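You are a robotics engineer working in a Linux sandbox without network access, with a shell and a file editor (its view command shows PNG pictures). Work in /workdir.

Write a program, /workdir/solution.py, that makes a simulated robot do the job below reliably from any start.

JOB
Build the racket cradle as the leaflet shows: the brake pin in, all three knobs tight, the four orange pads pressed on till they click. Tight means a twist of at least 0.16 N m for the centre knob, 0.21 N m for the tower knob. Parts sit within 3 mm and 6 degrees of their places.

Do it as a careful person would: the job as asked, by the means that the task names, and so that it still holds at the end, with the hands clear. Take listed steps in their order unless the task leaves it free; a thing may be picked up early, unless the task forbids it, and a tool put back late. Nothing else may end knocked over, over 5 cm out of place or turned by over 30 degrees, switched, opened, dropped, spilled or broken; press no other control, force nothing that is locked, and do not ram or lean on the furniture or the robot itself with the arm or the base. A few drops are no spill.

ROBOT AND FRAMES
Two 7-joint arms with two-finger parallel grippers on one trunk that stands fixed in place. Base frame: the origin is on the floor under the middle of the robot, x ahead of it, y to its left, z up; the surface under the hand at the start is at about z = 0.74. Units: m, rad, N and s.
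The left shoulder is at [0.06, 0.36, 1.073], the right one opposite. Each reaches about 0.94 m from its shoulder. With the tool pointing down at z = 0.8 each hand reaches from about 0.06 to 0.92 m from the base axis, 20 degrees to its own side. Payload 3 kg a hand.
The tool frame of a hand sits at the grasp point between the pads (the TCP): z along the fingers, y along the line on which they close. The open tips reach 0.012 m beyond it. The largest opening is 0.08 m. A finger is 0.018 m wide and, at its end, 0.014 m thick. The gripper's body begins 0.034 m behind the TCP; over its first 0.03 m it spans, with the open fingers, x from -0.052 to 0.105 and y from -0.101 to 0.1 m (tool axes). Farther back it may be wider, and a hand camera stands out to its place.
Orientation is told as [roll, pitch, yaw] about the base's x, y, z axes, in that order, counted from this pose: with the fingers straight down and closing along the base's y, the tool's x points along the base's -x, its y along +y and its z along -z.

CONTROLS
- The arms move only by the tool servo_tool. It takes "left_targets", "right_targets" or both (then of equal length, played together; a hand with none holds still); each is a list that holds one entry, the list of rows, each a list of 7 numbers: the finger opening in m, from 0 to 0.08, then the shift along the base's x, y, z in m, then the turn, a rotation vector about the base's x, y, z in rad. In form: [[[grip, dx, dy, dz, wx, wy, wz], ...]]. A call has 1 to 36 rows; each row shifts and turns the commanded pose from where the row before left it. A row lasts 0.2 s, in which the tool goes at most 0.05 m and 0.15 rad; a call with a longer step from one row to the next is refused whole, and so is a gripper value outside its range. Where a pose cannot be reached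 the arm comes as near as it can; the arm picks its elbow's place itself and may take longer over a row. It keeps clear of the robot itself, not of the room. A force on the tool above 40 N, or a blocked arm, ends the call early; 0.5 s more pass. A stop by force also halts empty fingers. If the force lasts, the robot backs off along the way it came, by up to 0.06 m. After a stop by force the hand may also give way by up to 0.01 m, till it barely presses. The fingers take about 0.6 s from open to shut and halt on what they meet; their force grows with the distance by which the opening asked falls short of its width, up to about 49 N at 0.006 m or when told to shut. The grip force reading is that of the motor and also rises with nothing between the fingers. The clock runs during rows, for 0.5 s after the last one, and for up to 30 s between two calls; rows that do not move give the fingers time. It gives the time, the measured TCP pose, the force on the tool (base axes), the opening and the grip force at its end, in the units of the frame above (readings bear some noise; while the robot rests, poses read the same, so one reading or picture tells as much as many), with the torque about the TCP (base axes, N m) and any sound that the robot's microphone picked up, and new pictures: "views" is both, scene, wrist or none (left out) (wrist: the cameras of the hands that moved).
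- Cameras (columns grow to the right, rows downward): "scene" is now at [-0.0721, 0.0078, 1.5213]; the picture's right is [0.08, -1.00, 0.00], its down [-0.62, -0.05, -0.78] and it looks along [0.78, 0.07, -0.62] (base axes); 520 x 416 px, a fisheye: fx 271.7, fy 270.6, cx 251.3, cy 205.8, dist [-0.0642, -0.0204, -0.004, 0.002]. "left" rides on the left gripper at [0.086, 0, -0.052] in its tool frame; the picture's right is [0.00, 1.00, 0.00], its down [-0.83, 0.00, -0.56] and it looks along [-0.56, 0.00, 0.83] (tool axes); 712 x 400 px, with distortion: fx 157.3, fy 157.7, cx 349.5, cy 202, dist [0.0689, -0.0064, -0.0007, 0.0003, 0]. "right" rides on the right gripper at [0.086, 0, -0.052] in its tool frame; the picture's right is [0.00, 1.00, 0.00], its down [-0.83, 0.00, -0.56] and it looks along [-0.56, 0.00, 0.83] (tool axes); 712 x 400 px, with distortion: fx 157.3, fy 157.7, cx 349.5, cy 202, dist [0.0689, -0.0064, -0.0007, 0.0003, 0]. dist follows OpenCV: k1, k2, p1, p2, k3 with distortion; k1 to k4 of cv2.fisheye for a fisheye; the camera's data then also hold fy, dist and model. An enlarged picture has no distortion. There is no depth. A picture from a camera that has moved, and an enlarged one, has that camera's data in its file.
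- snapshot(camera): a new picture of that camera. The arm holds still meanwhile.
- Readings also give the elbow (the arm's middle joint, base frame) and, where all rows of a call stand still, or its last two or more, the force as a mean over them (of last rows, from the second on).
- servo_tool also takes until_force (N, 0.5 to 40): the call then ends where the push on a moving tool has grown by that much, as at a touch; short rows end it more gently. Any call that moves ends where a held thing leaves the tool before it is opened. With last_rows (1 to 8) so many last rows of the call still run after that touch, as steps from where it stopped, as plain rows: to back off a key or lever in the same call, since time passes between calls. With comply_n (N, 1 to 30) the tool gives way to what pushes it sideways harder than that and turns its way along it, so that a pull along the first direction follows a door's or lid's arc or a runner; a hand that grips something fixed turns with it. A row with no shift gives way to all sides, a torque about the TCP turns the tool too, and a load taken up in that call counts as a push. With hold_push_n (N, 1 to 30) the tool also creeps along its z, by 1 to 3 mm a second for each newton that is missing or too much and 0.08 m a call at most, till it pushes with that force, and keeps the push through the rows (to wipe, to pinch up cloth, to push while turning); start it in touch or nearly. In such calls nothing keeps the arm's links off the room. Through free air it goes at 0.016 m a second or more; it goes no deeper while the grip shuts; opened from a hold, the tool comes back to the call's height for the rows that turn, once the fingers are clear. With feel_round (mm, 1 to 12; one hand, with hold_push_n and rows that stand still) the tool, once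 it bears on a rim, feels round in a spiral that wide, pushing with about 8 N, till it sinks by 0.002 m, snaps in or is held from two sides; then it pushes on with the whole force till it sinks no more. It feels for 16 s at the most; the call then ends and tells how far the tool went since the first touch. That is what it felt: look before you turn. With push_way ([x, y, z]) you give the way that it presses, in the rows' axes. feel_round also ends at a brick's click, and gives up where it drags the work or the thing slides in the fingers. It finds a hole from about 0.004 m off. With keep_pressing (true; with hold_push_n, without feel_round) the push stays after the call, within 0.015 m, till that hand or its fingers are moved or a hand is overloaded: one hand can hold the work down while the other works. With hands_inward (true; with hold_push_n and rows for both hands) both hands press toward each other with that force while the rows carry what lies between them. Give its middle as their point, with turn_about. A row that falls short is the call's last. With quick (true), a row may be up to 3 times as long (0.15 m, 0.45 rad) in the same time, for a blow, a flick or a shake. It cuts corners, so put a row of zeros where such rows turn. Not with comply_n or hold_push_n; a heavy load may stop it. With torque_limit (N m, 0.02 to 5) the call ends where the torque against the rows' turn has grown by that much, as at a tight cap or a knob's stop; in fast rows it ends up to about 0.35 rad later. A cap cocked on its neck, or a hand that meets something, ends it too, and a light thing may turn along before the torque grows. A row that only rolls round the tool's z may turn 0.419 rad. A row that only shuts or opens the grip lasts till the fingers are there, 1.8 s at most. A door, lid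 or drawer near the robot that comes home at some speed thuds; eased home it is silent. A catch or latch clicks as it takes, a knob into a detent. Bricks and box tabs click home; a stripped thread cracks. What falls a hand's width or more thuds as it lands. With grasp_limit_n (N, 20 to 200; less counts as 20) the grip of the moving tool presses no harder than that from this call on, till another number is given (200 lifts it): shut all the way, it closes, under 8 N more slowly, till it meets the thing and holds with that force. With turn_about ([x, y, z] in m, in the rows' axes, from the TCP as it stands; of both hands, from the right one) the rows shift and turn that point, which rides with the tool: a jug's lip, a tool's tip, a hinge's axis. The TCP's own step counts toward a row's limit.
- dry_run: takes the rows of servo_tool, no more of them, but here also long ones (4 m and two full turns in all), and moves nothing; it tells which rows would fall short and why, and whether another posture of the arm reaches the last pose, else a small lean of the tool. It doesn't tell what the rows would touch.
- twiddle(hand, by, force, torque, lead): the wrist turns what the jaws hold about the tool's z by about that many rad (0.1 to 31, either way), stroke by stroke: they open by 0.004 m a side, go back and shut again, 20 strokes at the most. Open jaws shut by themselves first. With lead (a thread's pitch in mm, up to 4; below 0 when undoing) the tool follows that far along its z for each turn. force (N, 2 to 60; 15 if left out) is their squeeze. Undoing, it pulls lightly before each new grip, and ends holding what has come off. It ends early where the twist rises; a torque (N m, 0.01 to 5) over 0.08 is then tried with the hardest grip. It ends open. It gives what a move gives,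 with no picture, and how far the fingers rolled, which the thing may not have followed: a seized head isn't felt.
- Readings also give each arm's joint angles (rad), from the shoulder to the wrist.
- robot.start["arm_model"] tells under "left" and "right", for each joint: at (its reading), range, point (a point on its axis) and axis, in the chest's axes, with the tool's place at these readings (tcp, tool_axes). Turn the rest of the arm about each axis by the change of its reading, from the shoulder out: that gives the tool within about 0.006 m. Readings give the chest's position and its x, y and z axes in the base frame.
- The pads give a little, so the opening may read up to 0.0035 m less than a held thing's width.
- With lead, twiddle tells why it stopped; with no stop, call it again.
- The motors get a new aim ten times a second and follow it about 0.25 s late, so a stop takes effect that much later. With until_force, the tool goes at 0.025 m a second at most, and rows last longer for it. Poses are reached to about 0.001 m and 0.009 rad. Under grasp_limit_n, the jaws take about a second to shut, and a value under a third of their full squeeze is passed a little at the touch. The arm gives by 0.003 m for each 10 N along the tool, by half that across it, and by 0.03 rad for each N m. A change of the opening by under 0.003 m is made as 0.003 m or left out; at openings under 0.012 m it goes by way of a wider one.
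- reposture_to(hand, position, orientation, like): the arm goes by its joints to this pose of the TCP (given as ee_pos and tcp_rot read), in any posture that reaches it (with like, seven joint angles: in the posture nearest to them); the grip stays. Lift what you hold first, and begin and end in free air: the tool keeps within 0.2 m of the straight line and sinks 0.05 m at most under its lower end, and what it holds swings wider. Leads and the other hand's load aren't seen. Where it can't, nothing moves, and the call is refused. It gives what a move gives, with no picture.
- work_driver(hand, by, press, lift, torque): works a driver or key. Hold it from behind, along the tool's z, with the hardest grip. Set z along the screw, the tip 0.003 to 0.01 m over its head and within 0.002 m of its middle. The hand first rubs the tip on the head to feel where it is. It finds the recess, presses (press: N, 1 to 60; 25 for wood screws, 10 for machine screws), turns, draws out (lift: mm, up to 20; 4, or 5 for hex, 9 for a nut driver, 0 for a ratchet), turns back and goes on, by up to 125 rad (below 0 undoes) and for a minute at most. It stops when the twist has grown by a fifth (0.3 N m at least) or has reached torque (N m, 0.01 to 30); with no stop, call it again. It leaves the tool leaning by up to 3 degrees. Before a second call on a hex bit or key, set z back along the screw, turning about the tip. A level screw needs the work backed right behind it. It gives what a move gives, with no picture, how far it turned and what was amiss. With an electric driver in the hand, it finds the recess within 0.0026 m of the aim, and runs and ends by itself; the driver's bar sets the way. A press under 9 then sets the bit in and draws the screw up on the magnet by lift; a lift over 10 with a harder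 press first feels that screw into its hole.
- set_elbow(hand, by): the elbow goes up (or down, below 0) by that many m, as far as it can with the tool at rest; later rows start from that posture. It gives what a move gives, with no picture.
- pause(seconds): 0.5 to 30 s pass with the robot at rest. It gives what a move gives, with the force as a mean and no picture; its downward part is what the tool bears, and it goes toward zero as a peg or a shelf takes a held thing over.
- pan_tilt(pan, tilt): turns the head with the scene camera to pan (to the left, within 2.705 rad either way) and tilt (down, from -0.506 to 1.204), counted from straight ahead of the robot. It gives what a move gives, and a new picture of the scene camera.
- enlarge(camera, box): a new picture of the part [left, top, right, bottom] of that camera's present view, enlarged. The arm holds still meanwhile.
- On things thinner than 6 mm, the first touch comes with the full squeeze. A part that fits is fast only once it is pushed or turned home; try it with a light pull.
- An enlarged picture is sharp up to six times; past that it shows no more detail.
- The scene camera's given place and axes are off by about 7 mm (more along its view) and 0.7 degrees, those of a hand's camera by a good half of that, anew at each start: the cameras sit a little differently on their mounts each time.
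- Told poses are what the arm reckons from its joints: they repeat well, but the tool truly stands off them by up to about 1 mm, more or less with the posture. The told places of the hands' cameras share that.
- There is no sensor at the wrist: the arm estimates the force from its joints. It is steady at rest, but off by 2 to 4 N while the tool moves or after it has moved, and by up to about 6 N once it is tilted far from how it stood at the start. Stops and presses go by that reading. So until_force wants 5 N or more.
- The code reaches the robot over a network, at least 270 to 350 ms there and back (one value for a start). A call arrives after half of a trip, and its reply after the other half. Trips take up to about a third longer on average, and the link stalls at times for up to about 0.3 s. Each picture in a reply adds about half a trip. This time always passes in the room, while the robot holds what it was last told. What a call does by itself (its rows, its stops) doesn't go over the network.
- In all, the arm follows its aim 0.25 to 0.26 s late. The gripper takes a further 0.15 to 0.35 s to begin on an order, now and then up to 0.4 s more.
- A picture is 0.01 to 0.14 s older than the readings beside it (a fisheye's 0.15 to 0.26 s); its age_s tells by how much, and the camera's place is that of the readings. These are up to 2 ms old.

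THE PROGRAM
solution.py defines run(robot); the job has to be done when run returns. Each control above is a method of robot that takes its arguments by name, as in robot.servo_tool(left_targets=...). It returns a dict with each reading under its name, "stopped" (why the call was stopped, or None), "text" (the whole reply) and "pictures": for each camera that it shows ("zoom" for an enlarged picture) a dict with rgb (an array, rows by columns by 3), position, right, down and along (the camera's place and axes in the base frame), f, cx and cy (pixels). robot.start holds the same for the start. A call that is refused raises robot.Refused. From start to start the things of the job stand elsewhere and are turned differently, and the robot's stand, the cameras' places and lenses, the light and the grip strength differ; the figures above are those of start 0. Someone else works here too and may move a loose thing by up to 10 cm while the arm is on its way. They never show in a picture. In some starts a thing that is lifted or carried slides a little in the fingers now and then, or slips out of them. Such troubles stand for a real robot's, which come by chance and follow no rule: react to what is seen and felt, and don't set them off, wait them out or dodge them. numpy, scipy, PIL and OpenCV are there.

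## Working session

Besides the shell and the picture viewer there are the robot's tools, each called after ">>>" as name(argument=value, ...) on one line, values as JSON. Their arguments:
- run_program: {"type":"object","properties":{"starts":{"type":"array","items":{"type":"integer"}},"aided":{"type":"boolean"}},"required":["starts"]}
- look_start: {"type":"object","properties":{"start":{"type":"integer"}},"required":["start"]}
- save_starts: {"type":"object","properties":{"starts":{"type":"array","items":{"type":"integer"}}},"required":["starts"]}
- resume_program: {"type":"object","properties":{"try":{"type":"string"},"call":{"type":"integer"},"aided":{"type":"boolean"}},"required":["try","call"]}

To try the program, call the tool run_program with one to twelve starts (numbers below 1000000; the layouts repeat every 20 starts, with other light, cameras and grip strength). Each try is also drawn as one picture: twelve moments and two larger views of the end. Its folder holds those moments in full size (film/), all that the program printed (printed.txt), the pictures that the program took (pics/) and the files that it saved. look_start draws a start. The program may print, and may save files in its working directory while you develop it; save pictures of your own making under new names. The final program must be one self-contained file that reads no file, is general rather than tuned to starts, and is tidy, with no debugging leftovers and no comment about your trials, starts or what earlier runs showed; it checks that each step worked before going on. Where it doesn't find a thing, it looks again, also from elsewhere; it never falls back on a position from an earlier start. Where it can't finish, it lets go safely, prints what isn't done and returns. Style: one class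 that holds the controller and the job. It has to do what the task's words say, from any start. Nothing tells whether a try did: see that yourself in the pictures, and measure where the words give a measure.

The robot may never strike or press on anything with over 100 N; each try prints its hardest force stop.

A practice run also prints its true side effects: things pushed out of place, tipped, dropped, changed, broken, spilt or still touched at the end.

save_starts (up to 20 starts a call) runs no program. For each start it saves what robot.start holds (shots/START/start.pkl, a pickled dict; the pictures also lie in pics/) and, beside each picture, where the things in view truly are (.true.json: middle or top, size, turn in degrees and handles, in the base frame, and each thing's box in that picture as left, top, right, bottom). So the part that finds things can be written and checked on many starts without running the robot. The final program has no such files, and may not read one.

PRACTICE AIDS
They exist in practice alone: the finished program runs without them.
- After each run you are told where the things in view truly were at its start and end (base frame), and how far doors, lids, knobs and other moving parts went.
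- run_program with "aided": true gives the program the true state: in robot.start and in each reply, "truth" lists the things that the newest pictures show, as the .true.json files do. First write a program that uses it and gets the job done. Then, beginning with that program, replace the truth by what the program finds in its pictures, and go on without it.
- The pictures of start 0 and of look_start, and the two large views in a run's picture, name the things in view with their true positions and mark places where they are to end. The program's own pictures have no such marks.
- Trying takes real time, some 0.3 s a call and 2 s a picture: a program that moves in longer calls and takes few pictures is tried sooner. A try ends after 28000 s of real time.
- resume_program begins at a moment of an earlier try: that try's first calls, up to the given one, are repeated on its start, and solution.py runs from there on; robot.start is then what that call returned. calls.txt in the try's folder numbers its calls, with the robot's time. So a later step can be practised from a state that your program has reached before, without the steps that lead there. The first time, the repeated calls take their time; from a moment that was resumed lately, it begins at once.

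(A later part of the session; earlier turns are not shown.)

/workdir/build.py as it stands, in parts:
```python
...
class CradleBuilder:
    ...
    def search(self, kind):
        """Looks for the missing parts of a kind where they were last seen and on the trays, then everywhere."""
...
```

```bash
cd /workdir; sed -n 311,368p runs/047_start151/log.txt | cut -c1-260 | sed 's/ q3 .*ey[-0-9]*//; s/^ *//' ; echo ...; sed -n 446,500p runs/047_start151/log.txt | grep -v "^ *#" | cut -c1-200| sed 's/^ *//'; grep -n "^FITS" -A14 src/*.py | cut -c1-170
```

```text
> insert right base(597.2 182.0 740.0 | yaw -44.2 lean 0.0) s0.70 (55.0 0.0 22.0 | yaw 150.0 lean 0.0)
> aim_at right base(597.2 182.0 740.0 | yaw -44.2 lean 0.0) s0.70 [636.6, 143.7, 801.0] (630.6 141.7 879.3 | yaw -161.8 slant 64.3)
#168 t308 servo_t r 4  (676.3 -268.6 863.0 | yaw 27.8 slant 22.6) w16.6 F[2, -2, 2] Tz-0.05  
#169 t312 repostu r 0  (601.6 132.6 894.8 | yaw -161.9 slant 64.0) w16.6 F[0, -1, 2] Tz-0.01  
#171 picture 44 insert/aim_at
TRUE pin (609, 135, 873) y84 t4
> track rec base(597.2 182.0 740.0 | yaw -44.2 lean 0.0) s0.70
< track True base(596.9 182.1 740.0 | yaw -44.0 lean 0.0) s0.70 
#172 t316 servo_t r 2  (630.8 141.9 876.6 | yaw -161.2 slant 64.6) w16.6 F[0, -1, 3] Tz-0.12  
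> measure_grasp right
#174 picture 45 insert/measure_grasp
TRUE pin (638, 144, 855) y85 t5
< measure_grasp  (636.2 143.9 813.3 | yaw 106.3 lean 0.5) in tool [-54.49  -0.25  32.43] [-51.2 -49.3  81.8] bias [ 3.   0.  -1.9] 
#175 t319 servo_t r 3 {'until_force': 7.0} (630.8 142.6 868.3 | yaw -161.7 slant 64.5) w16.6 F[1, -1, 3] Tz0.17  
#176 t323 servo_t r 23 {'until_force': 7.0} (630.9 142.8 850.0 | yaw -161.5 slant 64.0) w16.6 F[0, 0, 4] Tz-0.12 stopped in row 14 (right hand): TOUCH 
#177 t325 servo_t r 13 {'until_force': 12} (631.1 142.3 849.4 | yaw -161.5 slant 64.3) w16.6 F[-1, 0, 4] Tz-0.11 stopped in row 6 (right hand): TOUCH 
#178 t329 servo_t r 2 {'hold_push_n': 8, 'feel_round': 4, 'push_way': [0, 0, -1]} (630.3 141.2 836.7 | yaw -161.5 slant 64.4) w16.6 F[0, 1, 3] Tz-0.04 stopped in row 2 (right hand): it sank and bears again, or is held from two sides the righ
> let_go right 20
#179 t330 servo_t r 1  (630.3 141.2 836.6 | yaw -161.5 slant 64.4) w31.7 F[0, 0, 2] Tz-0.06  
#180 t332 servo_t r 2  (630.3 141.1 857.0 | yaw -161.5 slant 64.4) w31.7 F[0, 1, 2] Tz-0.07  
< let_go pin(635.5 143.5 773.5 | yaw 106.0 lean 0.5) s0.57 
< insert pin(635.5 143.5 773.5 | yaw 106.0 lean 0.5) s0.57 
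> secure pin(635.5 143.5 773.5 | yaw 106.0 lean 0.5) s0.57 (55.0 0.0 22.0 | yaw 0.0 lean 0.0)
> height_over pin(635.5 143.5 773.5 | yaw 106.0 lean 0.5) s0.57
#181 t333 servo_t r 1  (631.1 140.8 879.6 | yaw -161.5 slant 64.3) w31.7 F[0, 0, 1] Tz-0.13  
#182 reposture_to REFUSED it found no way there; nothing moved
> lead_along right rec
#183 t338 servo_t r 20  (620.2 161.4 882.4 | yaw -149.8 slant 0.2) w31.7 F[2, -1, 1] Tz-0.05  
< lead_along True 
#184 t339 servo_t r 1  (622.3 161.5 868.2 | yaw -149.9 slant 0.4) w31.7 F[1, 0, 2] Tz-0.15  
#186 picture 46 secure/height_over
TRUE bar (597, 182, 839) y-42 t0; ring (596, 182, 784) y122 t0; pin (636, 143, 815) y86 t10
> track rec base(596.9 182.1 740.0 | yaw -44.0 lean 0.0) s0.70
< track True base(596.8 182.1 740.0 | yaw -43.9 lean 0.0) s0.70 
#187 t343 servo_t r 1  (622.5 161.1 876.2 | yaw -150.0 slant 0.3) w31.7 F[0, -2, 1] Tz-0.16  
#188 t346 repostu r 0  (515.8 144.4 875.4 | yaw 134.7 slant 0.2) w31.7 F[1, 0, 1] Tz-0.02  
#189 t347 servo_t r 1  (516.0 144.9 869.4 | yaw 135.4 slant 0.4) w31.7 F[1, 0, 2] Tz0.13  
#191 picture 47 secure/height_over
> track rec base(596.8 182.1 740.0 | yaw -43.9 lean 0.0) s0.70
< track True base(597.4 182.0 740.0 | yaw -44.3 lean 0.0) s0.70 
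< height_over 23.97 pin(638.8 143.6 786.0 | yaw 84.4 lean 1.6) s0.57 
> press [636.7, 143.6, 842.9] 0 12
> from_above [636.7, 143.6, 856.9] 0
< from_above [right, (636.7 143.6 856.9 | yaw 45.0 slant 0.0)] 
#192 t352 servo_t r 11  (636.7 144.2 869.1 | yaw 44.8 slant 0.4) w0.0 F[0, -1, 2] Tz0.05  
#193 t354 servo_t r 3 {'until_force': 7.0} (637.4 143.6 857.9 | yaw 45.0 slant 0.3) w0.0 F[0, -1, 2] Tz-0.21  
#194 t356 servo_t r 34 {'until_force': 12} (637.8 143.9 856.4 | yaw 45.0 slant 0.4) w0.0 F[1, -1, 2] Tz-0.12 stopped in row 10 (right hand): TOUCH 
#195 t358 servo_t r 4  (636.8 143.6 896.3 | yaw 45.0 slant 0.4) w0.0 F[-1, -1, 0] Tz-0.10  
> height_over pin(638.8 143.6 786.0 | yaw 84.4 lean 1.6) s0.57
#196 t363 servo_t r 20  (623.2 161.4 868.0 | yaw -150.0 slant 0.4) w0.0 F[1, -1, 1] Tz-0.13  
#198 picture 48 secure/height_over
TRUE pin (637, 142, 815) y87 t10
> track rec base(597.4 182.0 740.0 | yaw -44.3 lean 0.0) s0.70
< track True base(596.7 182.2 740.0 | yaw -43.8 lean 0.0) s0.70 
#199 t368 servo_t r 10  (514.8 144.8 867.9 | yaw 134.9 slant 0.3) w0.0 F[1, 0, 2] Tz-0.09  
#201 picture 49 secure/height_over
> track rec base(596.7 182.2 740.0 | yaw -43.8 lean 0.0) s0.70
< track True base(597.6 182.3 740.0 | yaw -41.4 lean 0.0) s0.70 
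...
! RuntimeError the pin is stuck above its seat
! RuntimeError the pin is stuck above its seat
> recover
> mount pin base(597.0 182.1 740.0 | yaw -44.2 lean 0.0) s0.70 (55.0 0.0 22.0 | yaw 0.0 lean 0.0)
=== STEP 2 pin resume at call 244 cpu 37
> find_cradle
> track rec base(597.0 182.1 740.0 | yaw -44.2 lean 0.0) s0.70
< track True base(597.2 182.1 740.0 | yaw -44.2 lean 0.0) s0.70 
> track rec bar(597.4 181.6 789.3 | yaw 135.6 lean 0.4) s0.83
< track True bar(597.5 181.4 789.3 | yaw 137.9 lean 0.5) s0.83 
> clear_site
> turn_bar
> drag bar(597.5 181.4 789.3 | yaw 137.9 lean 0.5) s0.83 plan[left c0.64 take(597.4 181.5 802.6 | yaw -42.1 slant 0.5) w45 o59 early0.0 seat(597.5 181.4 789.3 | yaw 135.8 lean 0.5)]
> grip bar(597.5 181.4 789.3 | yaw 137.9 lean 0.5) s0.83 plan[left c0.64 take(597.4 181.5 802.6 | yaw -42.1 slant 0.5) w45 o59 early0.0 seat(597.5 181.4 789.3 | yaw 135.8 lean 0.5)]
> park right
> find_cradle
TRUE pin (637, 143, 792) y91 t0
> track rec base(597.2 182.1 740.0 | yaw -44.2 lean 0.0) s0.70
< track True base(597.1 182.4 740.0 | yaw -44.0 lean 0.0) s0.70 
> track rec bar(596.9 182.7 789.3 | yaw 135.9 lean 0.0) s0.83
< track True bar(597.1 182.2 789.3 | yaw 136.0 lean 0.1) s0.83 
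> fetch pin base(597.1 182.4 740.0 | yaw -44.0 lean 0.0) s0.70 (55.0 0.0 22.0 | yaw 0.0 lean 0.0)
> search pin
> inspect left pin(638.1 143.6 786.5 | yaw 92.4 lean 1.5) s1.00
> notice rec [pin]
> forget pin(642.6 152.9 787.1 | yaw 93.2 lean 1.5) s0.04
> notice rec [pin]
< inspect  pin(642.6 152.9 787.1 | yaw 93.2 lean 1.5) s0.04 
> search pin
> overlook [642.3, 152.2, 815.6] [-70, 0, 340] [pin]
> notice rec [pin]
< overlook rec 
> overlook [672.6, -267.6, 823.0] [-70, 0, 340] [pin]
> park left
src/e_reach.py:209:FITS = {kind: Record(entry=entry, on=on, short=short, slack=slack) for kind, (entry, on, short, slack) in {
src/e_reach.py-210-    'ring': (39, 14, 0, 3), 'bar': (30, 6, 0, 1), 'pin': (39, 19, 0, 15), 'centre knob': (18, 12, 6, 3),
src/e_reach.py-211-    'block': (89, 25, 0, 14), 'arm': (39, 15, 0, 4), 'support': (29, 8.5, 0, 6), 'tower knob': (17, 12.5, 7, 3),
src/e_reach.py-212-    'pad': (15.5, 8, 3, 3)}.items()}
src/e_reach.py-213-# Where the fingertips press a part home, and how wide they stand open to straddle its rods.
src/e_reach.py-214-PRESSES = {'ring': ((0, 0, 9), 25), 'bar': ((0, 0, 12), 25), 'pin': ((0, 0, 57), 0), 'block': ((0, 0, 50), 21),
src/e_reach.py-215-           'arm': ((-11, 0, 10), 22), 'support': ((-11, 0, 12), 18), 'pad': ((0, 0, 27), 0)}
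src/e_reach.py-216-# These overhang the block, and may tip forward on their rods until the tower knob clamps them.
src/e_reach.py-217-TIPPING = ('arm', 'support')
src/e_reach.py-218-KNOBS = ('centre knob', 'tower knob')
src/e_reach.py-219-SOFT = ('pad',)
src/e_reach.py-220-
src/e_reach.py-221-
src/e_reach.py-222-def is_round(kind):
src/e_reach.py-223-    return HOLDS[kind][0][1] is None
```

```bash
cd /workdir; L=runs/047_start150/log.txt; n=$(grep -n "> mount arm" $L | head -1 | cut -d: -f1); tail -n +$n $L | grep -n "mount \|> take \|> put_down\|< insert\|< height_over\|< measure_grasp\|< inspect\|TRUE.* arm\|stopped\|^ *! Runtime\|> set_down\|< let_go\|> forget\|> coax\|> drag" | sed 's/ q3 [^ ]* ey[-0-9]*//; s/:  */: /; s/ | / /g; s/yaw /y/g; s/lean /l/g; s/slant /s/g' | awk '{k=$0; sub(/^[0-9]+: /,"",k); if(k!=p) print; p=k}' | cut -c1-215 | head -90
```

```text
1:> mount arm bar(431.0 84.2 788.9 y64.1 l0.2) s0.84 (160.0 0.0 62.0 y0.0 l0.0)
21: < inspect arm(502.8 477.6 748.0 y7.1 l0.1) s0.79 arm(502.8 477.6 748.0 y7.1 l0.1) s0.79 cpu 3.5
22: > take arm(502.8 477.6 748.0 y7.1 l0.1) s0.79 plan[left c0.71 take(492.8 476.4 761.3 y-82.9 s0.1) w48 o62 early0.1 seat(501.1 228.1 851.4 y64.1 l0.2)]
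31: < measure_grasp  (503.0 477.6 748.0 y6.8 l0.3) in tool [ 0.12 10.21 14.19] [ -0.4   0.5 -89.7] bias [-0.2 -0.1  0.1] 
40: TRUE arm (547, 171, 959) y64 t1
46: TRUE arm (488, 201, 939) y65 t0
47: < measure_grasp  (501.3 229.1 910.5 y64.4 l0.7) in tool [ 0.1  10.18 14.22] [ -0.3   0.6 -89.6] bias [-0.4 -0.1  0.2] 
50: #347 t775 servo_t l 23 {'until_force': 7.0} (497.7 222.4 876.3 y-25.1 s0.7) w37.7 F[0, 0, -2] Tz0.12 stopped in row 18 (left hand): the held thing left the tool 
52: ! RuntimeError the arm slipped out of the fingers
55:> mount arm bar(431.2 84.1 788.9 y64.3 l0.4) s0.84 (160.0 0.0 62.0 y0.0 l0.0)
61: TRUE block (365, -51, 828) y-116 t1; bar (431, 84, 839) y-116 t1; arm (487, 198, 877) y65 t6; block (496, 217, 824) y64 t1
96: < inspect arm(617.0 491.5 748.0 y7.0 l0.0) s0.80 arm(617.0 491.5 747.3 y7.1 l0.0) s0.79 cpu 2.1
97: > take arm(617.0 491.5 748.0 y7.0 l0.0) s0.80 plan[left c0.92 take(619.9 491.9 761.2 y7.0 s0.0) w40 o54 early0.2 seat(501.4 228.2 848.0 y64.0 l1.0)]
106: < measure_grasp  (616.8 492.1 747.9 y7.1 l0.3) in tool [ 3.89  0.06 13.55] [ 0.2 -0.1 -0.3] bias [-0. -0.  0.] 
115: TRUE arm (518, 261, 957) y64 t1
122: TRUE arm (488, 202, 938) y64 t1
123: < measure_grasp  (501.0 228.9 909.1 y63.6 l1.3) in tool [ 3.92  0.16 13.75] [ 0.2  0.1 -0.3] bias [-0.1 -0.   0. ] 
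126: #388 t849 servo_t l 24 {'until_force': 7.0} (503.7 232.1 900.4 y63.5 s1.2) w39.8 F[-1, 1, 0] Tz-0.06 stopped in row 8 (left hand): TOUCH 
127: #389 t851 servo_t l 20 {'until_force': 12} (503.8 232.5 900.0 y63.4 s1.1) w39.8 F[0, 2, -1] Tz0.11 stopped in row 5 (left hand): TOUCH 
128: #390 t856 servo_t l 2 {'hold_push_n': 8, 'feel_round': 4, 'push_way': [0, 0, -1]} (505.4 233.7 891.0 y63.1 s3.2) w39.8 F[-3, 1, 0] Tz0.17 stopped in row 2 (left hand): it sank and bears again, or is held from t
129: #391 t857 servo_t l 15 {'until_force': 10} (506.0 233.5 891.0 y63.0 s3.3) w39.8 F[-3, -1, 1] Tz0.10 stopped in row 4 (left hand): TOUCH 
134: TRUE arm (488, 199, 877) y64 t6; block (365, -49, 828) y-116 t1; ring (431, 84, 785) y-8 t0; block (497, 218, 824) y63 t1; arm (519, 265, 963) y63 t14
140: TRUE arm (491, 206, 947) y64 t12
141: < measure_grasp  (500.8 226.4 913.6 y64.0 l12.6) in tool [ 6.83  0.22 12.33] [ 0.2 12.8 -0. ] bias [-1.4 -0.   0.7] 
144: #401 t874 servo_t l 23 {'until_force': 7.0} (504.3 233.2 891.9 y64.1 s12.8) w39.8 F[-2, 0, 0] Tz0.10 stopped in row 13 (left hand): TOUCH 
145: #402 t876 servo_t l 14 {'until_force': 12} (504.0 233.5 891.6 y64.1 s12.8) w39.8 F[-3, 1, 0] Tz0.08 stopped in row 5 (left hand): TOUCH 
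147: #404 t895 servo_t l 13 {'until_force': 10} (504.3 232.2 891.1 y61.1 s12.9) w39.8 F[-4, -1, 2] Tz-0.04 stopped in row 4 (left hand): TOUCH 
152: TRUE block (495, 218, 824) y63 t1; arm (485, 199, 877) y60 t7; block (366, -50, 828) y-116 t1; ring (431, 85, 785) y-8 t0; arm (521, 268, 967) y64 t18
158: TRUE arm (492, 211, 947) y64 t19
159: < measure_grasp  (501.6 230.0 909.5 y63.8 l15.6) in tool [ 6.55  0.18 12.31] [ 0.1 27.4  0.4] bias [-4.7 -0.   1.8] cpu 1.6
160: ! RuntimeError the arm has slid too far in the fingers
165: > set_down left (617.0 491.8 748.0 y7.0 l0.0)
171: < let_go arm(617.0 491.8 749.7 y7.1 l0.1) s0.80 
172:> mount arm bar(429.7 83.6 788.9 y64.1 l0.8) s0.84 (160.0 0.0 62.0 y0.0 l0.0)
178: TRUE arm (585, 487, 776) y7 t0
213: < inspect arm(616.2 491.5 748.0 y7.4 l0.1) s0.80 arm(616.2 491.5 747.5 y7.4 l0.1) s0.80 cpu 2.5
214: > take arm(616.2 491.5 748.0 y7.4 l0.1) s0.80 plan[left c0.92 take(619.2 491.8 761.2 y7.4 s0.1) w40 o54 early0.2 seat(501.1 228.8 848.0 y64.1 l1.0)]
218: TRUE arm (527, 490, 776) y9 t0
219: ! RuntimeError the arm has moved
224:> mount arm bar(430.6 83.9 788.9 y64.1 l1.0) s0.84 (160.0 0.0 62.0 y0.0 l0.0)
270: < inspect arm(557.3 495.5 748.1 y8.8 l0.1) s0.81 arm(557.3 495.5 748.1 y8.8 l0.1) s0.81 cpu 2.9
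1332: > put_down arm(557.3 495.5 748.1 y8.8 l0.1) s0.81 plan[left c1.07 take(505.2 397.8 776.0 y-6.2 s0.1) w12 o26 early0.0 seat(632.5 81.8 740.0 y60.0 l0.0)]
1333: > take arm(557.3 495.5 748.1 y8.8 l0.1) s0.81 plan[left c1.07 take(505.2 397.8 776.0 y-6.2 s0.1) w12 o26 early0.0 seat(632.5 81.8 740.0 y60.0 l0.0)]
1342: TRUE arm (526, 490, 776) y9 t0
1343: < measure_grasp  (557.6 495.7 747.6 y8.9 l0.2) in tool [-41.74 102.39  28.99] [  0.5   0.1 -15. ] bias [-0.2  0.2  0.1] 
1352: TRUE arm (617, 54, 799) y60 t0
1353: < measure_grasp  (631.7 81.2 770.4 y60.2 l0.2) in tool [-42.07 102.38  29.26] [  0.6   0.2 -14.8] bias [-0.1  0.1  0.1] 
1354: > set_down left (632.5 81.8 740.0 y60.0 l0.0)
1360: < let_go arm(632.7 81.9 740.0 y59.8 l0.1) s0.81 
1367: TRUE arm (618, 54, 768) y60 t0
1398: < inspect arm(633.3 81.4 740.0 y59.8 l0.0) s0.79 arm(633.3 81.4 739.6 y59.8 l0.1) s0.79 cpu 2.9
1399: > take arm(633.3 81.4 740.0 y59.8 l0.0) s0.79 plan[left c0.38 take(628.3 72.8 753.2 y-30.2 s0.0) w48 o62 early0.2 seat(501.2 228.9 847.3 y64.0 l1.3)]
1403: TRUE pin (407, 34, 793) y-18 t3; bar (431, 85, 839) y-115 t1; block (493, 219, 823) y65 t1; ring (431, 85, 785) y-7 t1; block (369, -52, 829) y-114 t1; arm (485, 200, 877) y69 t5
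1404: #510 t1112 servo_t l 9 {'until_force': 7.0} (628.1 71.8 802.3 y-30.0 s0.5) w61.9 F[-3, 0, 0] Tz-0.02 stopped in row 3 (left hand): TOUCH 
1406: ! RuntimeError the fingers met something on their way to the arm
1411:> mount arm bar(430.3 84.0 788.9 y64.0 l1.3) s0.84 (160.0 0.0 62.0 y0.0 l0.0)
1416: TRUE arm (484, 200, 877) y69 t6; block (369, -52, 828) y-114 t1; ring (431, 85, 785) y-7 t0; block (492, 220, 824) y65 t1; pin (407, 34, 793) y-18 t4; bar (431, 85, 839) y-114 t1
1459: < inspect arm(633.1 81.1 740.1 y59.9 l0.0) s0.77 arm(633.1 81.1 739.7 y59.9 l0.0) s0.76 cpu 1.9
1460: > take arm(633.1 81.1 740.1 y59.9 l0.0) s0.77 plan[left c0.38 take(628.1 72.5 753.2 y-30.1 s0.0) w48 o62 early0.2 seat(495.6 230.9 849.5 y65.9 l0.5)]
1465: #539 t1171 servo_t l 10 {'until_force': 7.0} (627.5 71.8 799.5 y-29.8 s0.7) w61.9 F[-2, -2, -2] Tz0.07 stopped in row 4 (left hand): TOUCH 
1467: ! RuntimeError the fingers met something on their way to the arm
1472:> mount arm bar(430.0 84.4 788.9 y65.9 l0.5) s0.84 (160.0 0.0 62.0 y0.0 l0.0)
1477: TRUE block (491, 220, 824) y64 t1; arm (484, 200, 877) y70 t6
1518: < inspect arm(633.3 81.2 740.0 y59.9 l0.1) s0.78 arm(633.3 81.2 740.0 y59.9 l0.1) s0.78 cpu 2.5
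1519: > take arm(633.3 81.2 740.0 y59.9 l0.1) s0.78 plan[left c0.38 take(628.2 72.5 753.3 y-30.1 s0.1) w48 o62 early0.2 seat(496.4 231.2 848.7 y65.8 l0.8)]
1523: TRUE block (491, 221, 823) y64 t1; block (370, -51, 829) y-114 t1; pin (407, 34, 793) y-17 t4; arm (484, 201, 877) y70 t6
1524: #568 t1227 servo_t l 10 {'until_force': 7.0} (627.7 71.8 800.3 y-30.2 s0.6) w61.9 F[-1, -1, 0] Tz0.02 stopped in row 4 (left hand): TOUCH 
1526: ! RuntimeError the fingers met something on their way to the arm
1531:> mount arm bar(430.5 84.5 788.9 y65.8 l0.8) s0.84 (160.0 0.0 62.0 y0.0 l0.0)
1577: < inspect arm(633.1 81.2 740.0 y59.9 l0.1) s0.79 arm(633.1 81.2 740.0 y59.9 l0.1) s0.79 cpu 2.2
1578: > take arm(633.1 81.2 740.0 y59.9 l0.1) s0.79 plan[left c0.38 take(628.1 72.6 753.3 y-30.1 s0.1) w48 o62 early0.1 seat(495.3 231.9 848.2 y66.1 l0.9)]
1588: TRUE block (490, 221, 824) y64 t1; arm (483, 201, 877) y70 t6; arm (617, 54, 768) y60 t0
1589: < measure_grasp  (633.3 81.2 740.1 y59.6 l0.2) in tool [ 0.14 10.19 13.54] [ -0.2   0.4 -89.8] bias [-0.3 -0.1  0.1] 
1598: TRUE block (373, -51, 827) y-114 t1; arm (542, 178, 956) y66 t1; arm (485, 201, 878) y68 t7; ring (433, 86, 784) y-6 t0; pin (409, 35, 793) y-16 t1; knob (433, 85, 810) y110 t0; base (433, 85, 780) y-115 t0; b
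1604: TRUE arm (485, 205, 937) y66 t1
1605: < measure_grasp  (497.2 233.8 909.0 y66.1 l1.2) in tool [ 0.13 10.21 13.58] [ -0.2   0.5 -89.7] bias [-0.3 -0.1  0.1] 
1607: #611 t1305 servo_t l 4 {'until_force': 7.0} (494.4 223.4 913.5 y-23.2 s0.9) w47.6 F[-4, 0, -2] Tz-0.04 stopped in row 4 (left hand): TOUCH 
1608: #612 t1307 servo_t l 27 {'until_force': 7.0} (493.7 224.0 913.0 y-23.3 s1.3) w47.6 F[-1, 0, -1] Tz0.23 stopped in row 3 (left hand): TOUCH 
1609: #613 t1308 servo_t l 26 {'until_force': 12} (494.8 223.5 911.9 y-23.3 s1.5) w47.6 F[-2, 1, 0] Tz0.20 stopped in row 5 (left hand): TOUCH 
1610: #614 t1318 servo_t l 2 {'hold_push_n': 8, 'feel_round': 4, 'push_way': [0, 0, -1]} (494.9 226.7 895.9 y-26.5 s9.6) w47.6 F[-2, -1, 0] Tz0.32 stopped in row 2 (left hand): it sank and bears again, or is held fr
1611: #615 t1320 servo_t l 18 {'until_force': 10} (495.7 226.8 895.1 y-26.7 s10.3) w47.6 F[-3, 0, 0] Tz0.16 stopped in row 5 (left hand): TOUCH 
1616: TRUE arm (487, 201, 878) y69 t7; block (371, -50, 828) y-115 t1; arm (545, 180, 956) y67 t2; pin (408, 35, 792) y-16 t0; bar (433, 86, 839) y-114 t1; ring (433, 86, 785) y-6 t0; block (493, 221, 824) y63 t1
1622: TRUE arm (487, 205, 938) y66 t2
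1623: < measure_grasp  (499.5 232.9 909.1 y65.6 l1.3) in tool [ 0.14 10.23 13.3 ] [  0.1   0.5 -89.9] bias [-0.2 -0.   0.1] 
1625: #624 t1333 servo_t l 4 {'until_force': 7.0} (495.1 223.4 912.1 y-24.3 s0.9) w47.6 F[-2, 1, 0] Tz0.04 stopped in row 4 (left hand): TOUCH 
1626: #625 t1334 servo_t l 26 {'until_force': 7.0} (495.6 223.0 911.6 y-24.4 s1.2) w47.6 F[-4, 1, 0] Tz-0.02 stopped in row 4 (left hand): TOUCH 
1627: #626 t1337 servo_t l 26 {'until_force': 12} (495.1 223.4 898.7 y-24.3 s1.3) w47.9 F[-2, 2, 0] Tz0.22 stopped in row 11 (left hand): TOUCH 
1628: #627 t1342 servo_t l 2 {'hold_push_n': 8, 'feel_round': 4, 'push_way': [0, 0, -1]} (495.3 224.4 888.8 y-25.8 s3.5) w47.9 F[-3, -1, -2] Tz0.13 stopped in row 2 (left hand): it sank and bears again, or is held f
1629: #628 t1343 servo_t l 14 {'until_force': 10} (496.3 224.2 888.2 y-26.0 s3.6) w47.9 F[-3, -1, 1] Tz0.10 stopped in row 4 (left hand): TOUCH 
1634: TRUE ring (433, 85, 785) y-6 t0; bar (433, 86, 839) y-115 t1; arm (487, 201, 877) y69 t7; arm (547, 183, 962) y65 t12; block (494, 221, 824) y63 t1
```

```bash
cd /workdir; L=runs/047_start153/log.txt; n=$(grep -n "the pad slipped" $L | head -1 | cut -d: -f1); sed -n "$((n-22)),$((n+1))p" $L | sed 's/ q3 [^ ]* ey[-0-9]*//; s/^ *//; s/ | / /g; s/yaw /y/g; s/lean /l/g; s/slant /s/g' | cut -c1-200; grep "^bounds" $L; echo; echo "all slips in logs:"; for f in runs/0{33,34,35,41,47}_*/log.txt; do python - "$f" <<'E'
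import sys,re
L=open(sys.argv[1]).read().split('\n')
for i,l in enumerate(L):
    if 'slipped out' in l and 'Runtime' in l and 'slipped out' not in L[i-1]:
        c=[x for x in L[max(0,i-4):i] if re.match(r' *#\d+ t',x)]
        c=c[-2] if len(c)>1 else c[-1] if c else ''
        ctx=[x.strip().split()[1] for x in L[max(0,i-14):i] if x.strip().startswith('> ')][-1:]
        m=re.search(r'(\w+) [lr] (\d+) ({.*?})? ?\(([-\d.]+) ([-\d.]+) ([-\d.]+)',c)
        print(sys.argv[1][5:-8].replace('_start','/'),l.split('the ')[1].split(' slipped')[0],ctx,m and (m[1],m[2],bool(m[3]),round(float(m[4])),round(float(m[5])),round(float(m[6]))))
E
done
```

```text
< inspect pad(658.1 -194.7 748.0 y-6.2 l0.0) s0.82 pad(658.0 -194.7 748.4 y26.1 l0.1) s0.81 cpu 1.0
> take pad(658.1 -194.7 748.0 y-6.2 l0.0) s0.82 plan[right c0.35 take(658.1 -194.7 764.0 y38.8 s0.0) w24 o38 early0.0 seat(758.7 -58.2 894.8 y-20.7 l0.4)]
> grip pad(658.1 -194.7 748.0 y-6.2 l0.0) s0.82 plan[right c0.35 take(658.1 -194.7 764.0 y38.8 s0.0) w24 o38 early0.0 seat(758.7 -58.2 894.8 y-20.7 l0.4)]
#938 t2295 servo_t r 1  (679.7 -277.4 865.6 y-45.0 s0.0) w38.1 F[2, 1, -2] Tz-0.20  
#939 t2298 servo_t r 11  (658.3 -194.9 865.8 y39.1 s0.1) w38.1 F[3, -1, 0] Tz-0.16  
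#940 t2300 servo_t r 2  (657.6 -194.5 819.1 y38.4 s0.1) w38.1 F[2, 1, 0] Tz0.02  
#942 picture 181 fetch/take/grip
#943 t2304 servo_t r 10 {'until_force': 7.0} (657.4 -194.8 774.0 y38.9 s0.3) w38.1 F[2, 0, 2] Tz0.06  
#944 t2306 servo_t r 4 {'until_force': 7.0} (657.7 -195.1 764.0 y38.9 s0.5) w38.1 F[2, 0, 0] Tz0.01  
#945 t2308 servo_t r 1 {'grasp_limit_n': 20} (657.8 -195.0 764.4 y38.9 s0.5) w21.8 F[1, 0, 2] Tz0.05  
> measure_grasp right [0.70, 0.70, 0.35]
#947 picture 182 fetch/take/measure_grasp
TRUE pad (658, -195, 762) y-122 t0
< measure_grasp  (658.4 -194.4 748.3 y-6.2 l0.4) in tool [-0.84 -0.02 16.09] [ 0.1  0.2 45.1] bias [-2.4  0.   1.5] 
#948 t2312 servo_t r 5 {'until_force': 14} (657.7 -195.3 779.2 y38.9 s0.5) w21.8 F[1, 1, -1] Tz-0.20  
< take  pad(657.7 -194.9 748.0 y-6.1 l0.4) s0.82 
< fetch plan[right c0.35 take(658.1 -194.7 764.0 y38.8 s0.0) w24 o38 early0.0 seat(758.7 -58.2 894.8 y-20.7 l0.4)] cpu 2.4
> insert right arm(652.3 -89.3 851.8 y-110.7 l0.4) s0.79 (-66.4 88.5 40.6 y90.0 l0.0)
> aim_at right arm(652.3 -89.3 851.8 y-110.7 l0.4) s0.79 [758.7, -58.2, 907.3] (758.0 -58.3 948.4 y24.4 s0.2)
#949 t2315 servo_t r 7  (657.4 -194.8 930.9 y38.9 s0.4) w16.6 F[3, 0, -1] Tz-0.14  
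#950 t2316 servo_t r 8  (660.2 -193.0 931.1 y38.3 s0.4) w4.8 F[2, 0, -2] Tz-0.04 stopped in row 1 (right hand): the held thing left the tool heard: thud, thud
#951 t2317 servo_t r 1  (660.2 -193.0 931.1 y38.3 s0.4) w38.1 F[2, 0, -2] Tz-0.04  heard: thud, thud
! RuntimeError the pad slipped out of the fingers
! RuntimeError the pad slipped out of the fingers
bounds [[538.0, -558.0], [1100.0, 772.0]]

all slips in logs:
033/24 block ['measure_grasp'] ('servo_t', '2', False, 530, -308, 826)
033/24 pad ['aim_at'] ('servo_t', '24', False, 444, -69, 948)
033/35 arm ['measure_grasp'] ('servo_t', '5', True, 592, 544, 776)
033/35 pad ['aim_at'] ('repostu', '0', False, 549, 91, 956)
033/51 pad ['aim_at'] ('servo_t', '6', False, 525, -236, 927)
034/65 support ['aim_at'] ('servo_t', '17', False, 379, 473, 948)
034/65 pad ['aim_at'] ('servo_t', '7', False, 489, -208, 918)
034/65 pad ['aim_at'] ('servo_t', '7', False, 478, -251, 883)
034/66 support ['aim_at'] ('servo_t', '6', False, 530, 430, 938)
035/67 support ['aim_at'] ('servo_t', '6', False, 515, 528, 891)
035/97 block ['aim_at'] ('servo_t', '6', False, 481, -349, 938)
041/113 arm ['measure_grasp'] ('servo_t', '5', True, 780, 451, 776)
041/113 support ['aim_at'] ('servo_t', '22', False, 658, 320, 968)
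041/113 tower knob ['aim_at'] ('servo_t', '7', False, 706, -254, 846)
041/119 support ['aim_at'] ('servo_t', '6', False, 424, 504, 925)
041/121 ring ['aim_at'] ('servo_t', '4', False, 752, -206, 861)
041/67 arm ['aim_at'] ('servo_t', '6', False, 626, 438, 911)
041/95 centre knob ['aim_at'] ('servo_t', '15', False, 666, -14, 857)
047/147 block ['aim_at'] ('servo_t', '6', False, 704, -349, 930)
047/148 block ['aim_at'] ('servo_t', '2', False, 530, -308, 856)
047/148 support ['aim_at'] ('repostu', '0', False, 416, 377, 963)
047/150 arm ['measure_grasp'] ('servo_t', '23', True, 498, 222, 876)
047/151 pin ['aim_at'] ('servo_t', '3', False, 673, -268, 823)
047/153 arm ['aim_at'] ('servo_t', '6', False, 779, 450, 863)
047/153 pad ['aim_at'] ('servo_t', '8', False, 660, -193, 931)
047/173 arm ['aim_at'] ('repostu', '0', False, 903, 387, 928)
```

```bash
cd /workdir; a=$(grep -n "    def of(" src/f_job.py | cut -d: -f1); b=$(grep -n "    def survey" src/f_job.py | cut -d: -f1); sed -n "${a},${b}p" src/f_job.py
```

```text
    def of(self, kind):
        return [thing for thing in self.things if thing.kind == kind]

    def loose(self, kind=None):
        return [thing for thing in self.things
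                if thing.kind in PARTS and not thing.carrier and kind in (None, thing.kind)]

    def sure(self, kind):
        return [part for part in self.loose(kind) if part.score >= SURE]

    def without(self, *gone):
        return [thing for thing in self.things if not any(thing is other for other in gone)]

    def notice(self, view, wanted=PARTS):
        """Follows the loose parts that the view shows, and looks for those that are not where they were."""
        for thing in self.loose():
            others = self.without(thing)
            if shown_share(view, thing, others) > 0.75:
                trials = [copied(thing), copied(thing)]
                slide(view, trials[1], 10, others)
                for trial in trials:
                    refine([view], trial, [4, 4, 0.4, 0.003, 0.003, 0.1], reaches_for(view, trial, 2.5), others)
                best = max(trials, key=lambda trial: rate([view], trial, others))
                thing.score, thing.pose = best.score, best.pose if best.score > SURE else thing.pose
        for least, kind in itertools.product((PLAIN, SURE), PARTS):
            if self.missing(kind) and (kind in wanted or least > SURE):
                known = self.without(*(thing for thing in self.loose() if thing.score < SURE))
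                found = list(filter(self.credible, detect(view, kind, known, self.bounds + [[-20], [20]], least)))
                for shelf in known if wanted == [kind] and least == SURE else []:
                    if shelf.kind in ('bar', 'arm') and shelf.carrier and not found:
                        found = list(filter(self.credible, detect_on(shelf, view, kind, known)))
                self.things += found
                ranked = sorted(self.loose(kind), key=lambda thing: thing.score)
                for thing in ranked[:max(0, len(self.of(kind)) - SHAPES[kind].count)]:
                    self.forget(thing)

    def missing(self, kind):
        return SHAPES[kind].count - len(self.of(kind)) + sum(thing.score < SURE for thing in self.loose(kind))

    def credible(self, find):
        """A faint find is not believed off the table, or where a close look has shown nothing of its kind."""
        spot = centre(find)
        on_table = (spot[:2] > self.bounds[0]).all() and (spot[:2] < self.bounds[1]).all()
        return find.score > PLAIN or on_table and all(norm(spot - blank) > 30 for blank in self.blanks[find.kind])

    def forget(self, part):
        self.things = self.without(part)
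        self.last_seen[part.kind].append(centre(part))

    def overlook(self, point, offset=(-70, 0, 390), wanted=PARTS):
        view = self.look(self.hand_near(point), np.r_[point[:2], TABLE + 10], np.array(offset), 215)
        self.notice(view, wanted)
        return view

    def search(self, kind):
        """Looks for the missing parts of a kind where they were last seen and on the trays, then everywhere."""
        likely, trays = [], [centre(tray) for tray in self.things if tray.kind in TRAYS]
        doubtful = [centre(part) for part in self.loose(kind) if part.score < SURE]
        for place in doubtful + self.last_seen[kind][:-5:-1] + trays:
            likely += [place] if all(norm((place - other)[:2]) > 70 for other in likely) else []
        (near, right), (_, left) = self.bounds
        grid = [np.array([x, y, TABLE]) for x in np.arange(near + 100, 950, 190)
                for y in np.linspace(right + 130, left - 150, 6)]
        grid.sort(key=lambda place: min(norm(place - other) for other in likely))
        for index, (offset, place) in enumerate(itertools.product(LOOKOUTS, likely + grid)):
            if not self.missing(kind) or index >= len(likely) and self.sure(kind):
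                return
            with contextlib.suppress(RuntimeError):
                self.overlook(place, offset, [kind])
        if not self.sure(kind):
            raise LookupError(f'no {kind} is to be seen on the table')

    def take_stock(self):
        """Looks from several sides for the parts not yet seen, before the growing cradle can shut them in."""
        places = [centre(self.of(kind)[0]) for kind in ('right tray', 'base', 'left tray')]
        for offset, place in itertools.product(LOOKOUTS, places):
            if any(map(self.missing, PARTS)):
                with contextlib.suppress(RuntimeError):
                    self.overlook(place, offset)

    def inspect(self, hand, part):
        """Measures a loose part in two close views; returns it, or the one of its kind that now lies there, or None."""
        kind, radius, point = part.kind, part.shape.radius, centre(part)
        height = max(150, 1.3 * radius + 40) * UP
        lying = 0.8 < lean(part.pose) < 2.4
        side = 75 * unit(part.pose[:3, 2] * (1, 1, 0)) if lying else 45 * unit(self.tool(hand)[:3, 1] * (1, 1, 0))
        views = [self.look(hand, point, height + side, radius + 60)]
        self.notice(views[0], [kind])
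        others = self.without(part, *(thing for thing in self.loose(kind) if norm(centre(thing) - point) < 20))
        slide(views[0], part, 10, others)
        views.append(self.look(hand, point, height - side, radius + 60))
        around = point[:2] + [[-radius - 15], [radius + 15]]
        rivals = [part] + [rival for view in views for rival in detect(view, kind, others, around, 0.25)]
        best = max(rivals, key=lambda rival: settle(views, rival, others))
        if best.score < 0.3:
            self.things = others
            self.forget(part)
            self.blanks[kind].append(point)
            self.notice(views[1], [kind])
            return None
        if kind == 'pad':
            find_hole_end(views, best)
            settle(views, best, others, 1.5)
        best.pose, best.score = grounded(best, others), max(best.score, SURE + 0.05)
        self.things = others + [best]
        return best

    def survey(self):
```

```bash
cd /workdir; L=runs/047_start140/log.txt; n=$(grep -n "> mount pad" $L | tail -1 | cut -d: -f1); tail -n +$n $L | grep "< track\|< height_over\|> press\|heard\|stopped\|TRUE.*pad\|< insert" | sed 's/ q3 [^ ]* ey[-0-9]*//; s/^ *//; s/ | / /g; s/yaw /y/g; s/lean /l/g; s/slant /s/g; s/stopped in row//' | python -c "
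import sys,re
for l in sys.stdin:
    if l.startswith('TRUE'): l='TRUE '+'; '.join(x.strip() for x in l[5:].split(';') if re.match(r' *(pad|arm) \(5',x))
    print(l.strip()[:150])" | tail -32; grep -n "^def new_\|^def copied\|^def rate\|^def agreement\|^def likenesses" -A9 src/*.py | cut -d- -f3- | cut -c1-130 | head -50
```

```text
TRUE arm (556, 104, 879) y-21 t0; pad (556, 199, 905) y87 t0
< track True arm(585.7 90.1 848.8 y-21.3 l0.5) s0.84
< height_over 3.01 pad(555.9 197.5 892.0 y-82.1 l1.2) s0.66
> press [556.4, 197.1, 919.0] 0 33
#920 t2212 servo_t l 34 {'until_force': 33} (561.6 196.2 930.3 y-15.1 s0.9) w0.0 F[0, 0, 5] Tz0.06  23 (left hand): TOUCH
TRUE pad (556, 197, 905) y87 t0; arm (555, 102, 879) y-22 t0
< track True arm(585.0 88.3 848.9 y-21.9 l0.6) s0.84
< height_over 3.35 pad(556.2 195.9 892.1 y-87.3 l1.3) s0.66
> press [556.7, 195.8, 919.1] 0 39
#927 t2226 servo_t l 35 {'until_force': 39} (562.9 196.2 930.2 y-15.2 s0.6) w0.0 F[4, 2, 7] Tz0.03  26 (left hand): TOUCH
TRUE pad (556, 197, 905) y88 t0
< track True arm(584.6 88.4 849.0 y-22.1 l0.6) s0.84
< height_over 3.46 pad(556.1 196.1 892.1 y-88.9 l1.3) s0.66
> press [556.6, 196.0, 919.1] 0 39
#934 t2240 servo_t l 34 {'until_force': 39} (562.6 195.6 929.2 y-15.0 s0.6) w0.1 F[0, -1, 6] Tz0.10  26 (left hand): the force on the tool passed its 
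TRUE pad (555, 197, 905) y89 t0
< track True arm(584.5 88.1 849.0 y-21.9 l0.7) s0.84
< height_over 3.94 pad(555.9 196.0 892.5 y-88.0 l1.3) s0.66
> press [556.3, 195.8, 919.5] 0 39
#941 t2253 servo_t l 34 {'until_force': 39} (562.6 195.7 930.2 y-14.9 s0.6) w0.4 F[2, 1, 6] Tz0.10  24 (left hand): TOUCH
TRUE
< track True arm(584.2 88.4 849.1 y-22.1 l0.7) s0.84
< height_over 3.67 pad(555.8 196.1 892.1 y-87.0 l1.3) s0.66
< track True base(436.2 151.4 739.9 y160.2 l0.0) s0.72
< track True bar(435.4 150.9 788.8 y157.8 l0.5) s0.81
< track True arm(286.2 211.7 851.2 y158.2 l0.7) s0.80
< track True arm(585.1 89.4 850.3 y-22.4 l0.7) s0.84
TRUE pad (553, 202, 906) y92 t0; arm (557, 108, 879) y-19 t0
< track True base(436.3 151.2 739.9 y160.2 l0.0) s0.72
< track True bar(435.8 150.7 788.8 y160.3 l0.5) s0.81
< track True arm(284.3 204.8 851.2 y160.9 l0.6) s0.80
< track True arm(589.0 96.7 850.2 y-19.4 l0.8) s0.84
src/b_models.py:125:def copied(thing, **changes):
    return Record(**{**vars(thing), **changes})



src/d_finding.py:162:def agreement(view, thing, things):
    """The share of a thing's edges that the picture bears out; a part that hardly shows gets little."""
    found, expected = edge_support(view, thing, things, max(1.2, 0.3 / pixel_size(view, centre(thing))))
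    if thing.kind not in FIXTURES and not thing.carrier:
        expected = max(expected, 0.6 * len(facing_edges(thing.shape, apply(inverse(thing.pose), view.pose[:3, 3]))))
    return found / (expected + 6)


def colour_share(view, thing, things):
    area = outline(view, thing, np.zeros(view.size[::-1] // 2, np.uint8), 1, thing.shape.colour, scale=0.5)

src/d_finding.py:190:def rate(views, thing, things):
    """Rates a pose by its edges, by the colour within its outline and by the room that it has."""
    thing.score = np.mean([agreement(view, thing, things) * min(1.0, 0.25 + colour_share(view, thing, things))
                           for view in views]) * (1 - min(0.6, 2 * clash(thing, things)))
    return thing.score


def shown_share(view, thing, things):
    facing = facing_edges(thing.shape, apply(inverse(thing.pose), view.pose[:3, 3]))
    return len(visible_edges(view, thing, things)) / (len(facing) + 1)

src/e_reach.py:226:def likenesses(kind):
    """The turns that leave a part looking the same."""
    count = 24 if is_round(kind) else 2 if kind in ('bar', 'block') else 1
    turns = [frame(axes=rot(0, 0, 2 * np.pi * i / count)) for i in range(count)]
    if kind in ('ring', 'block'):
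        turns += [turned(turn, (HALF_TURN, 0, 0), SHAPES[kind].middle) for turn in turns]
    return np.array(turns)


def all_holds(kind):
```

```bash
cd /workdir; sed -n 116,127p src/b_models.py; grep -n "def foreseen" -A12 src/f_job.py; grep -n "def let_go" -B2 -A14 src/f_job.py; sed -n 60,200p dev/appendix.py | grep -n "def \|for name\|TRACED\|setattr" | head -30; cat dev/mk.py | head -30
python - <<'E'
import re,glob
# after a snap: true height of the pad next time it is seen near its seat
z=[]
for f in glob.glob('/workdir/runs/04[17]_*/log.txt')+glob.glob('/workdir/runs/035_*/log.txt'):
    for blk in open(f).read().split('> mount ')[1:]:
        if not blk.startswith('pad'): continue
        m=re.search(r'< insert pad\(([-\d.]+) ([-\d.]+)',blk); i=blk.find('snap')
        if not m or i<0: continue
        hs=re.findall(r'< height_over ([-\d.]+)',blk[i:])
        t=[int(c) for a,b,c in re.findall(r'pad \((-?\d+), (-?\d+), (\d+)\)',blk[i:]) if abs(int(a)-float(m[1]))<12 and abs(int(b)-float(m[2]))<12]
        z.append((t[0] if t else None,float(hs[0]) if hs else None,blk[i:].count('> press')))
import collections
print(len(z),collections.Counter(a for a,_,_ in z),sorted(b for _,b,_ in z if b is not None)[-8:],collections.Counter(c for *_,c in z))
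E
```

```text
TRAYS = ('left tray', 'right tray')
FIXTURES = ('base', 'leaflet', *TRAYS)
PARTS = ('bar', 'arm', 'block', 'centre knob', 'pad', 'tower knob', 'support', 'ring', 'pin')


def thing_of(kind, pose):
    return Record(kind=kind, shape=SHAPES[kind], pose=pose, carrier=None, seat=None, score=0.0)


def copied(thing, **changes):
    return Record(**{**vars(thing), **changes})

605:    def foreseen(self, count):
606-        """The cradle as it will stand after so many steps."""
607-        cradle = list(self.cradle)
608-        for kind, carrier, seat in STEPS[len(cradle):count]:
609-            cradle.append(thing_of(kind, cradle[carrier].pose @ seat))
610-        return cradle
611-
612-    def access(self, part):
613-        """The cost of taking a loose part past the fixtures and the cradle, as that will stand when the part is due."""
614-        cradle = self.foreseen(max(index for index, step in enumerate(STEPS) if step[0] == part.kind))
615-        return self.cost_of(part, part.pose[None], cradle + [thing for thing in self.things if thing.kind in FIXTURES])
616-
617-    def hindrances(self, part):
763-        return False
764-
765:    def let_go(self, hand, away=45):
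766-        """Opens the fingers and lifts them clear; the part is taken to stay where it was held."""
767-        part, hand.held = hand.held, None
768-        part.pose = self.tool(hand) @ hand.grasp
769-        self.things.append(part)
770-        self.jaws(hand, hand.room)
771-        self.lift(hand, away)
772-        return part
773-
774-    def measure_grasp(self, hand, doubt=(0.3, 0.7, 4)):
775-        """Finds how the part sits in the fingers; doubt tells how far it may have moved: level, sideways and down.
776-
777-        The picture is sure of the part's direction, but hardly of its distance: that follows mostly from the doubts.
778-        """
779-        part = hand.held
2:    def flush(self):
12:    def call(self, control, **a):
31:    def picture(self, hand, *a, **k):
43:    def mount(self, kind, *a, **k):
54:    def survey(self):
57:            def miss(f):
82:def traced(name):
86:    def wrapped(self, *a, **k):
103:    setattr(Dev, name, wrapped)
112:def run(robot):
"""mk.py [final] [resume=path] [stop=n] : builds solution.py from src"""
import sys,glob,subprocess
code=''.join(open(f).read() for f in sorted(glob.glob('/workdir/src/*.py')))
open('/workdir/build.py','w').write(code)
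a=dict(x.split('=') if '=' in x else (x,1) for x in sys.argv[1:])
if 'final' not in a:
    app=open('/workdir/dev/appendix.py').read()
    if 'resume' in a: app=app.replace('RESUME = None','RESUME = %r'%('/workdir/runs/'+a['resume']))
    if 'stop' in a: app=app.replace('STOP_AFTER = None','STOP_AFTER = '+a['stop'])
    code+=app
    if 'extra' in a: code+=open('/workdir/dev/'+a['extra']).read()
compile(code,'solution.py','exec')
open('/workdir/solution.py','w').write(code)
print('built',len(code.split('\n')),'lines',a)
131 Counter({905: 81, None: 33, 906: 17}) [1.64, 1.71, 1.9, 2.04, 2.05, 2.46, 2.74, 3.01] Counter({0: 129, 1: 1, 4: 1})
```

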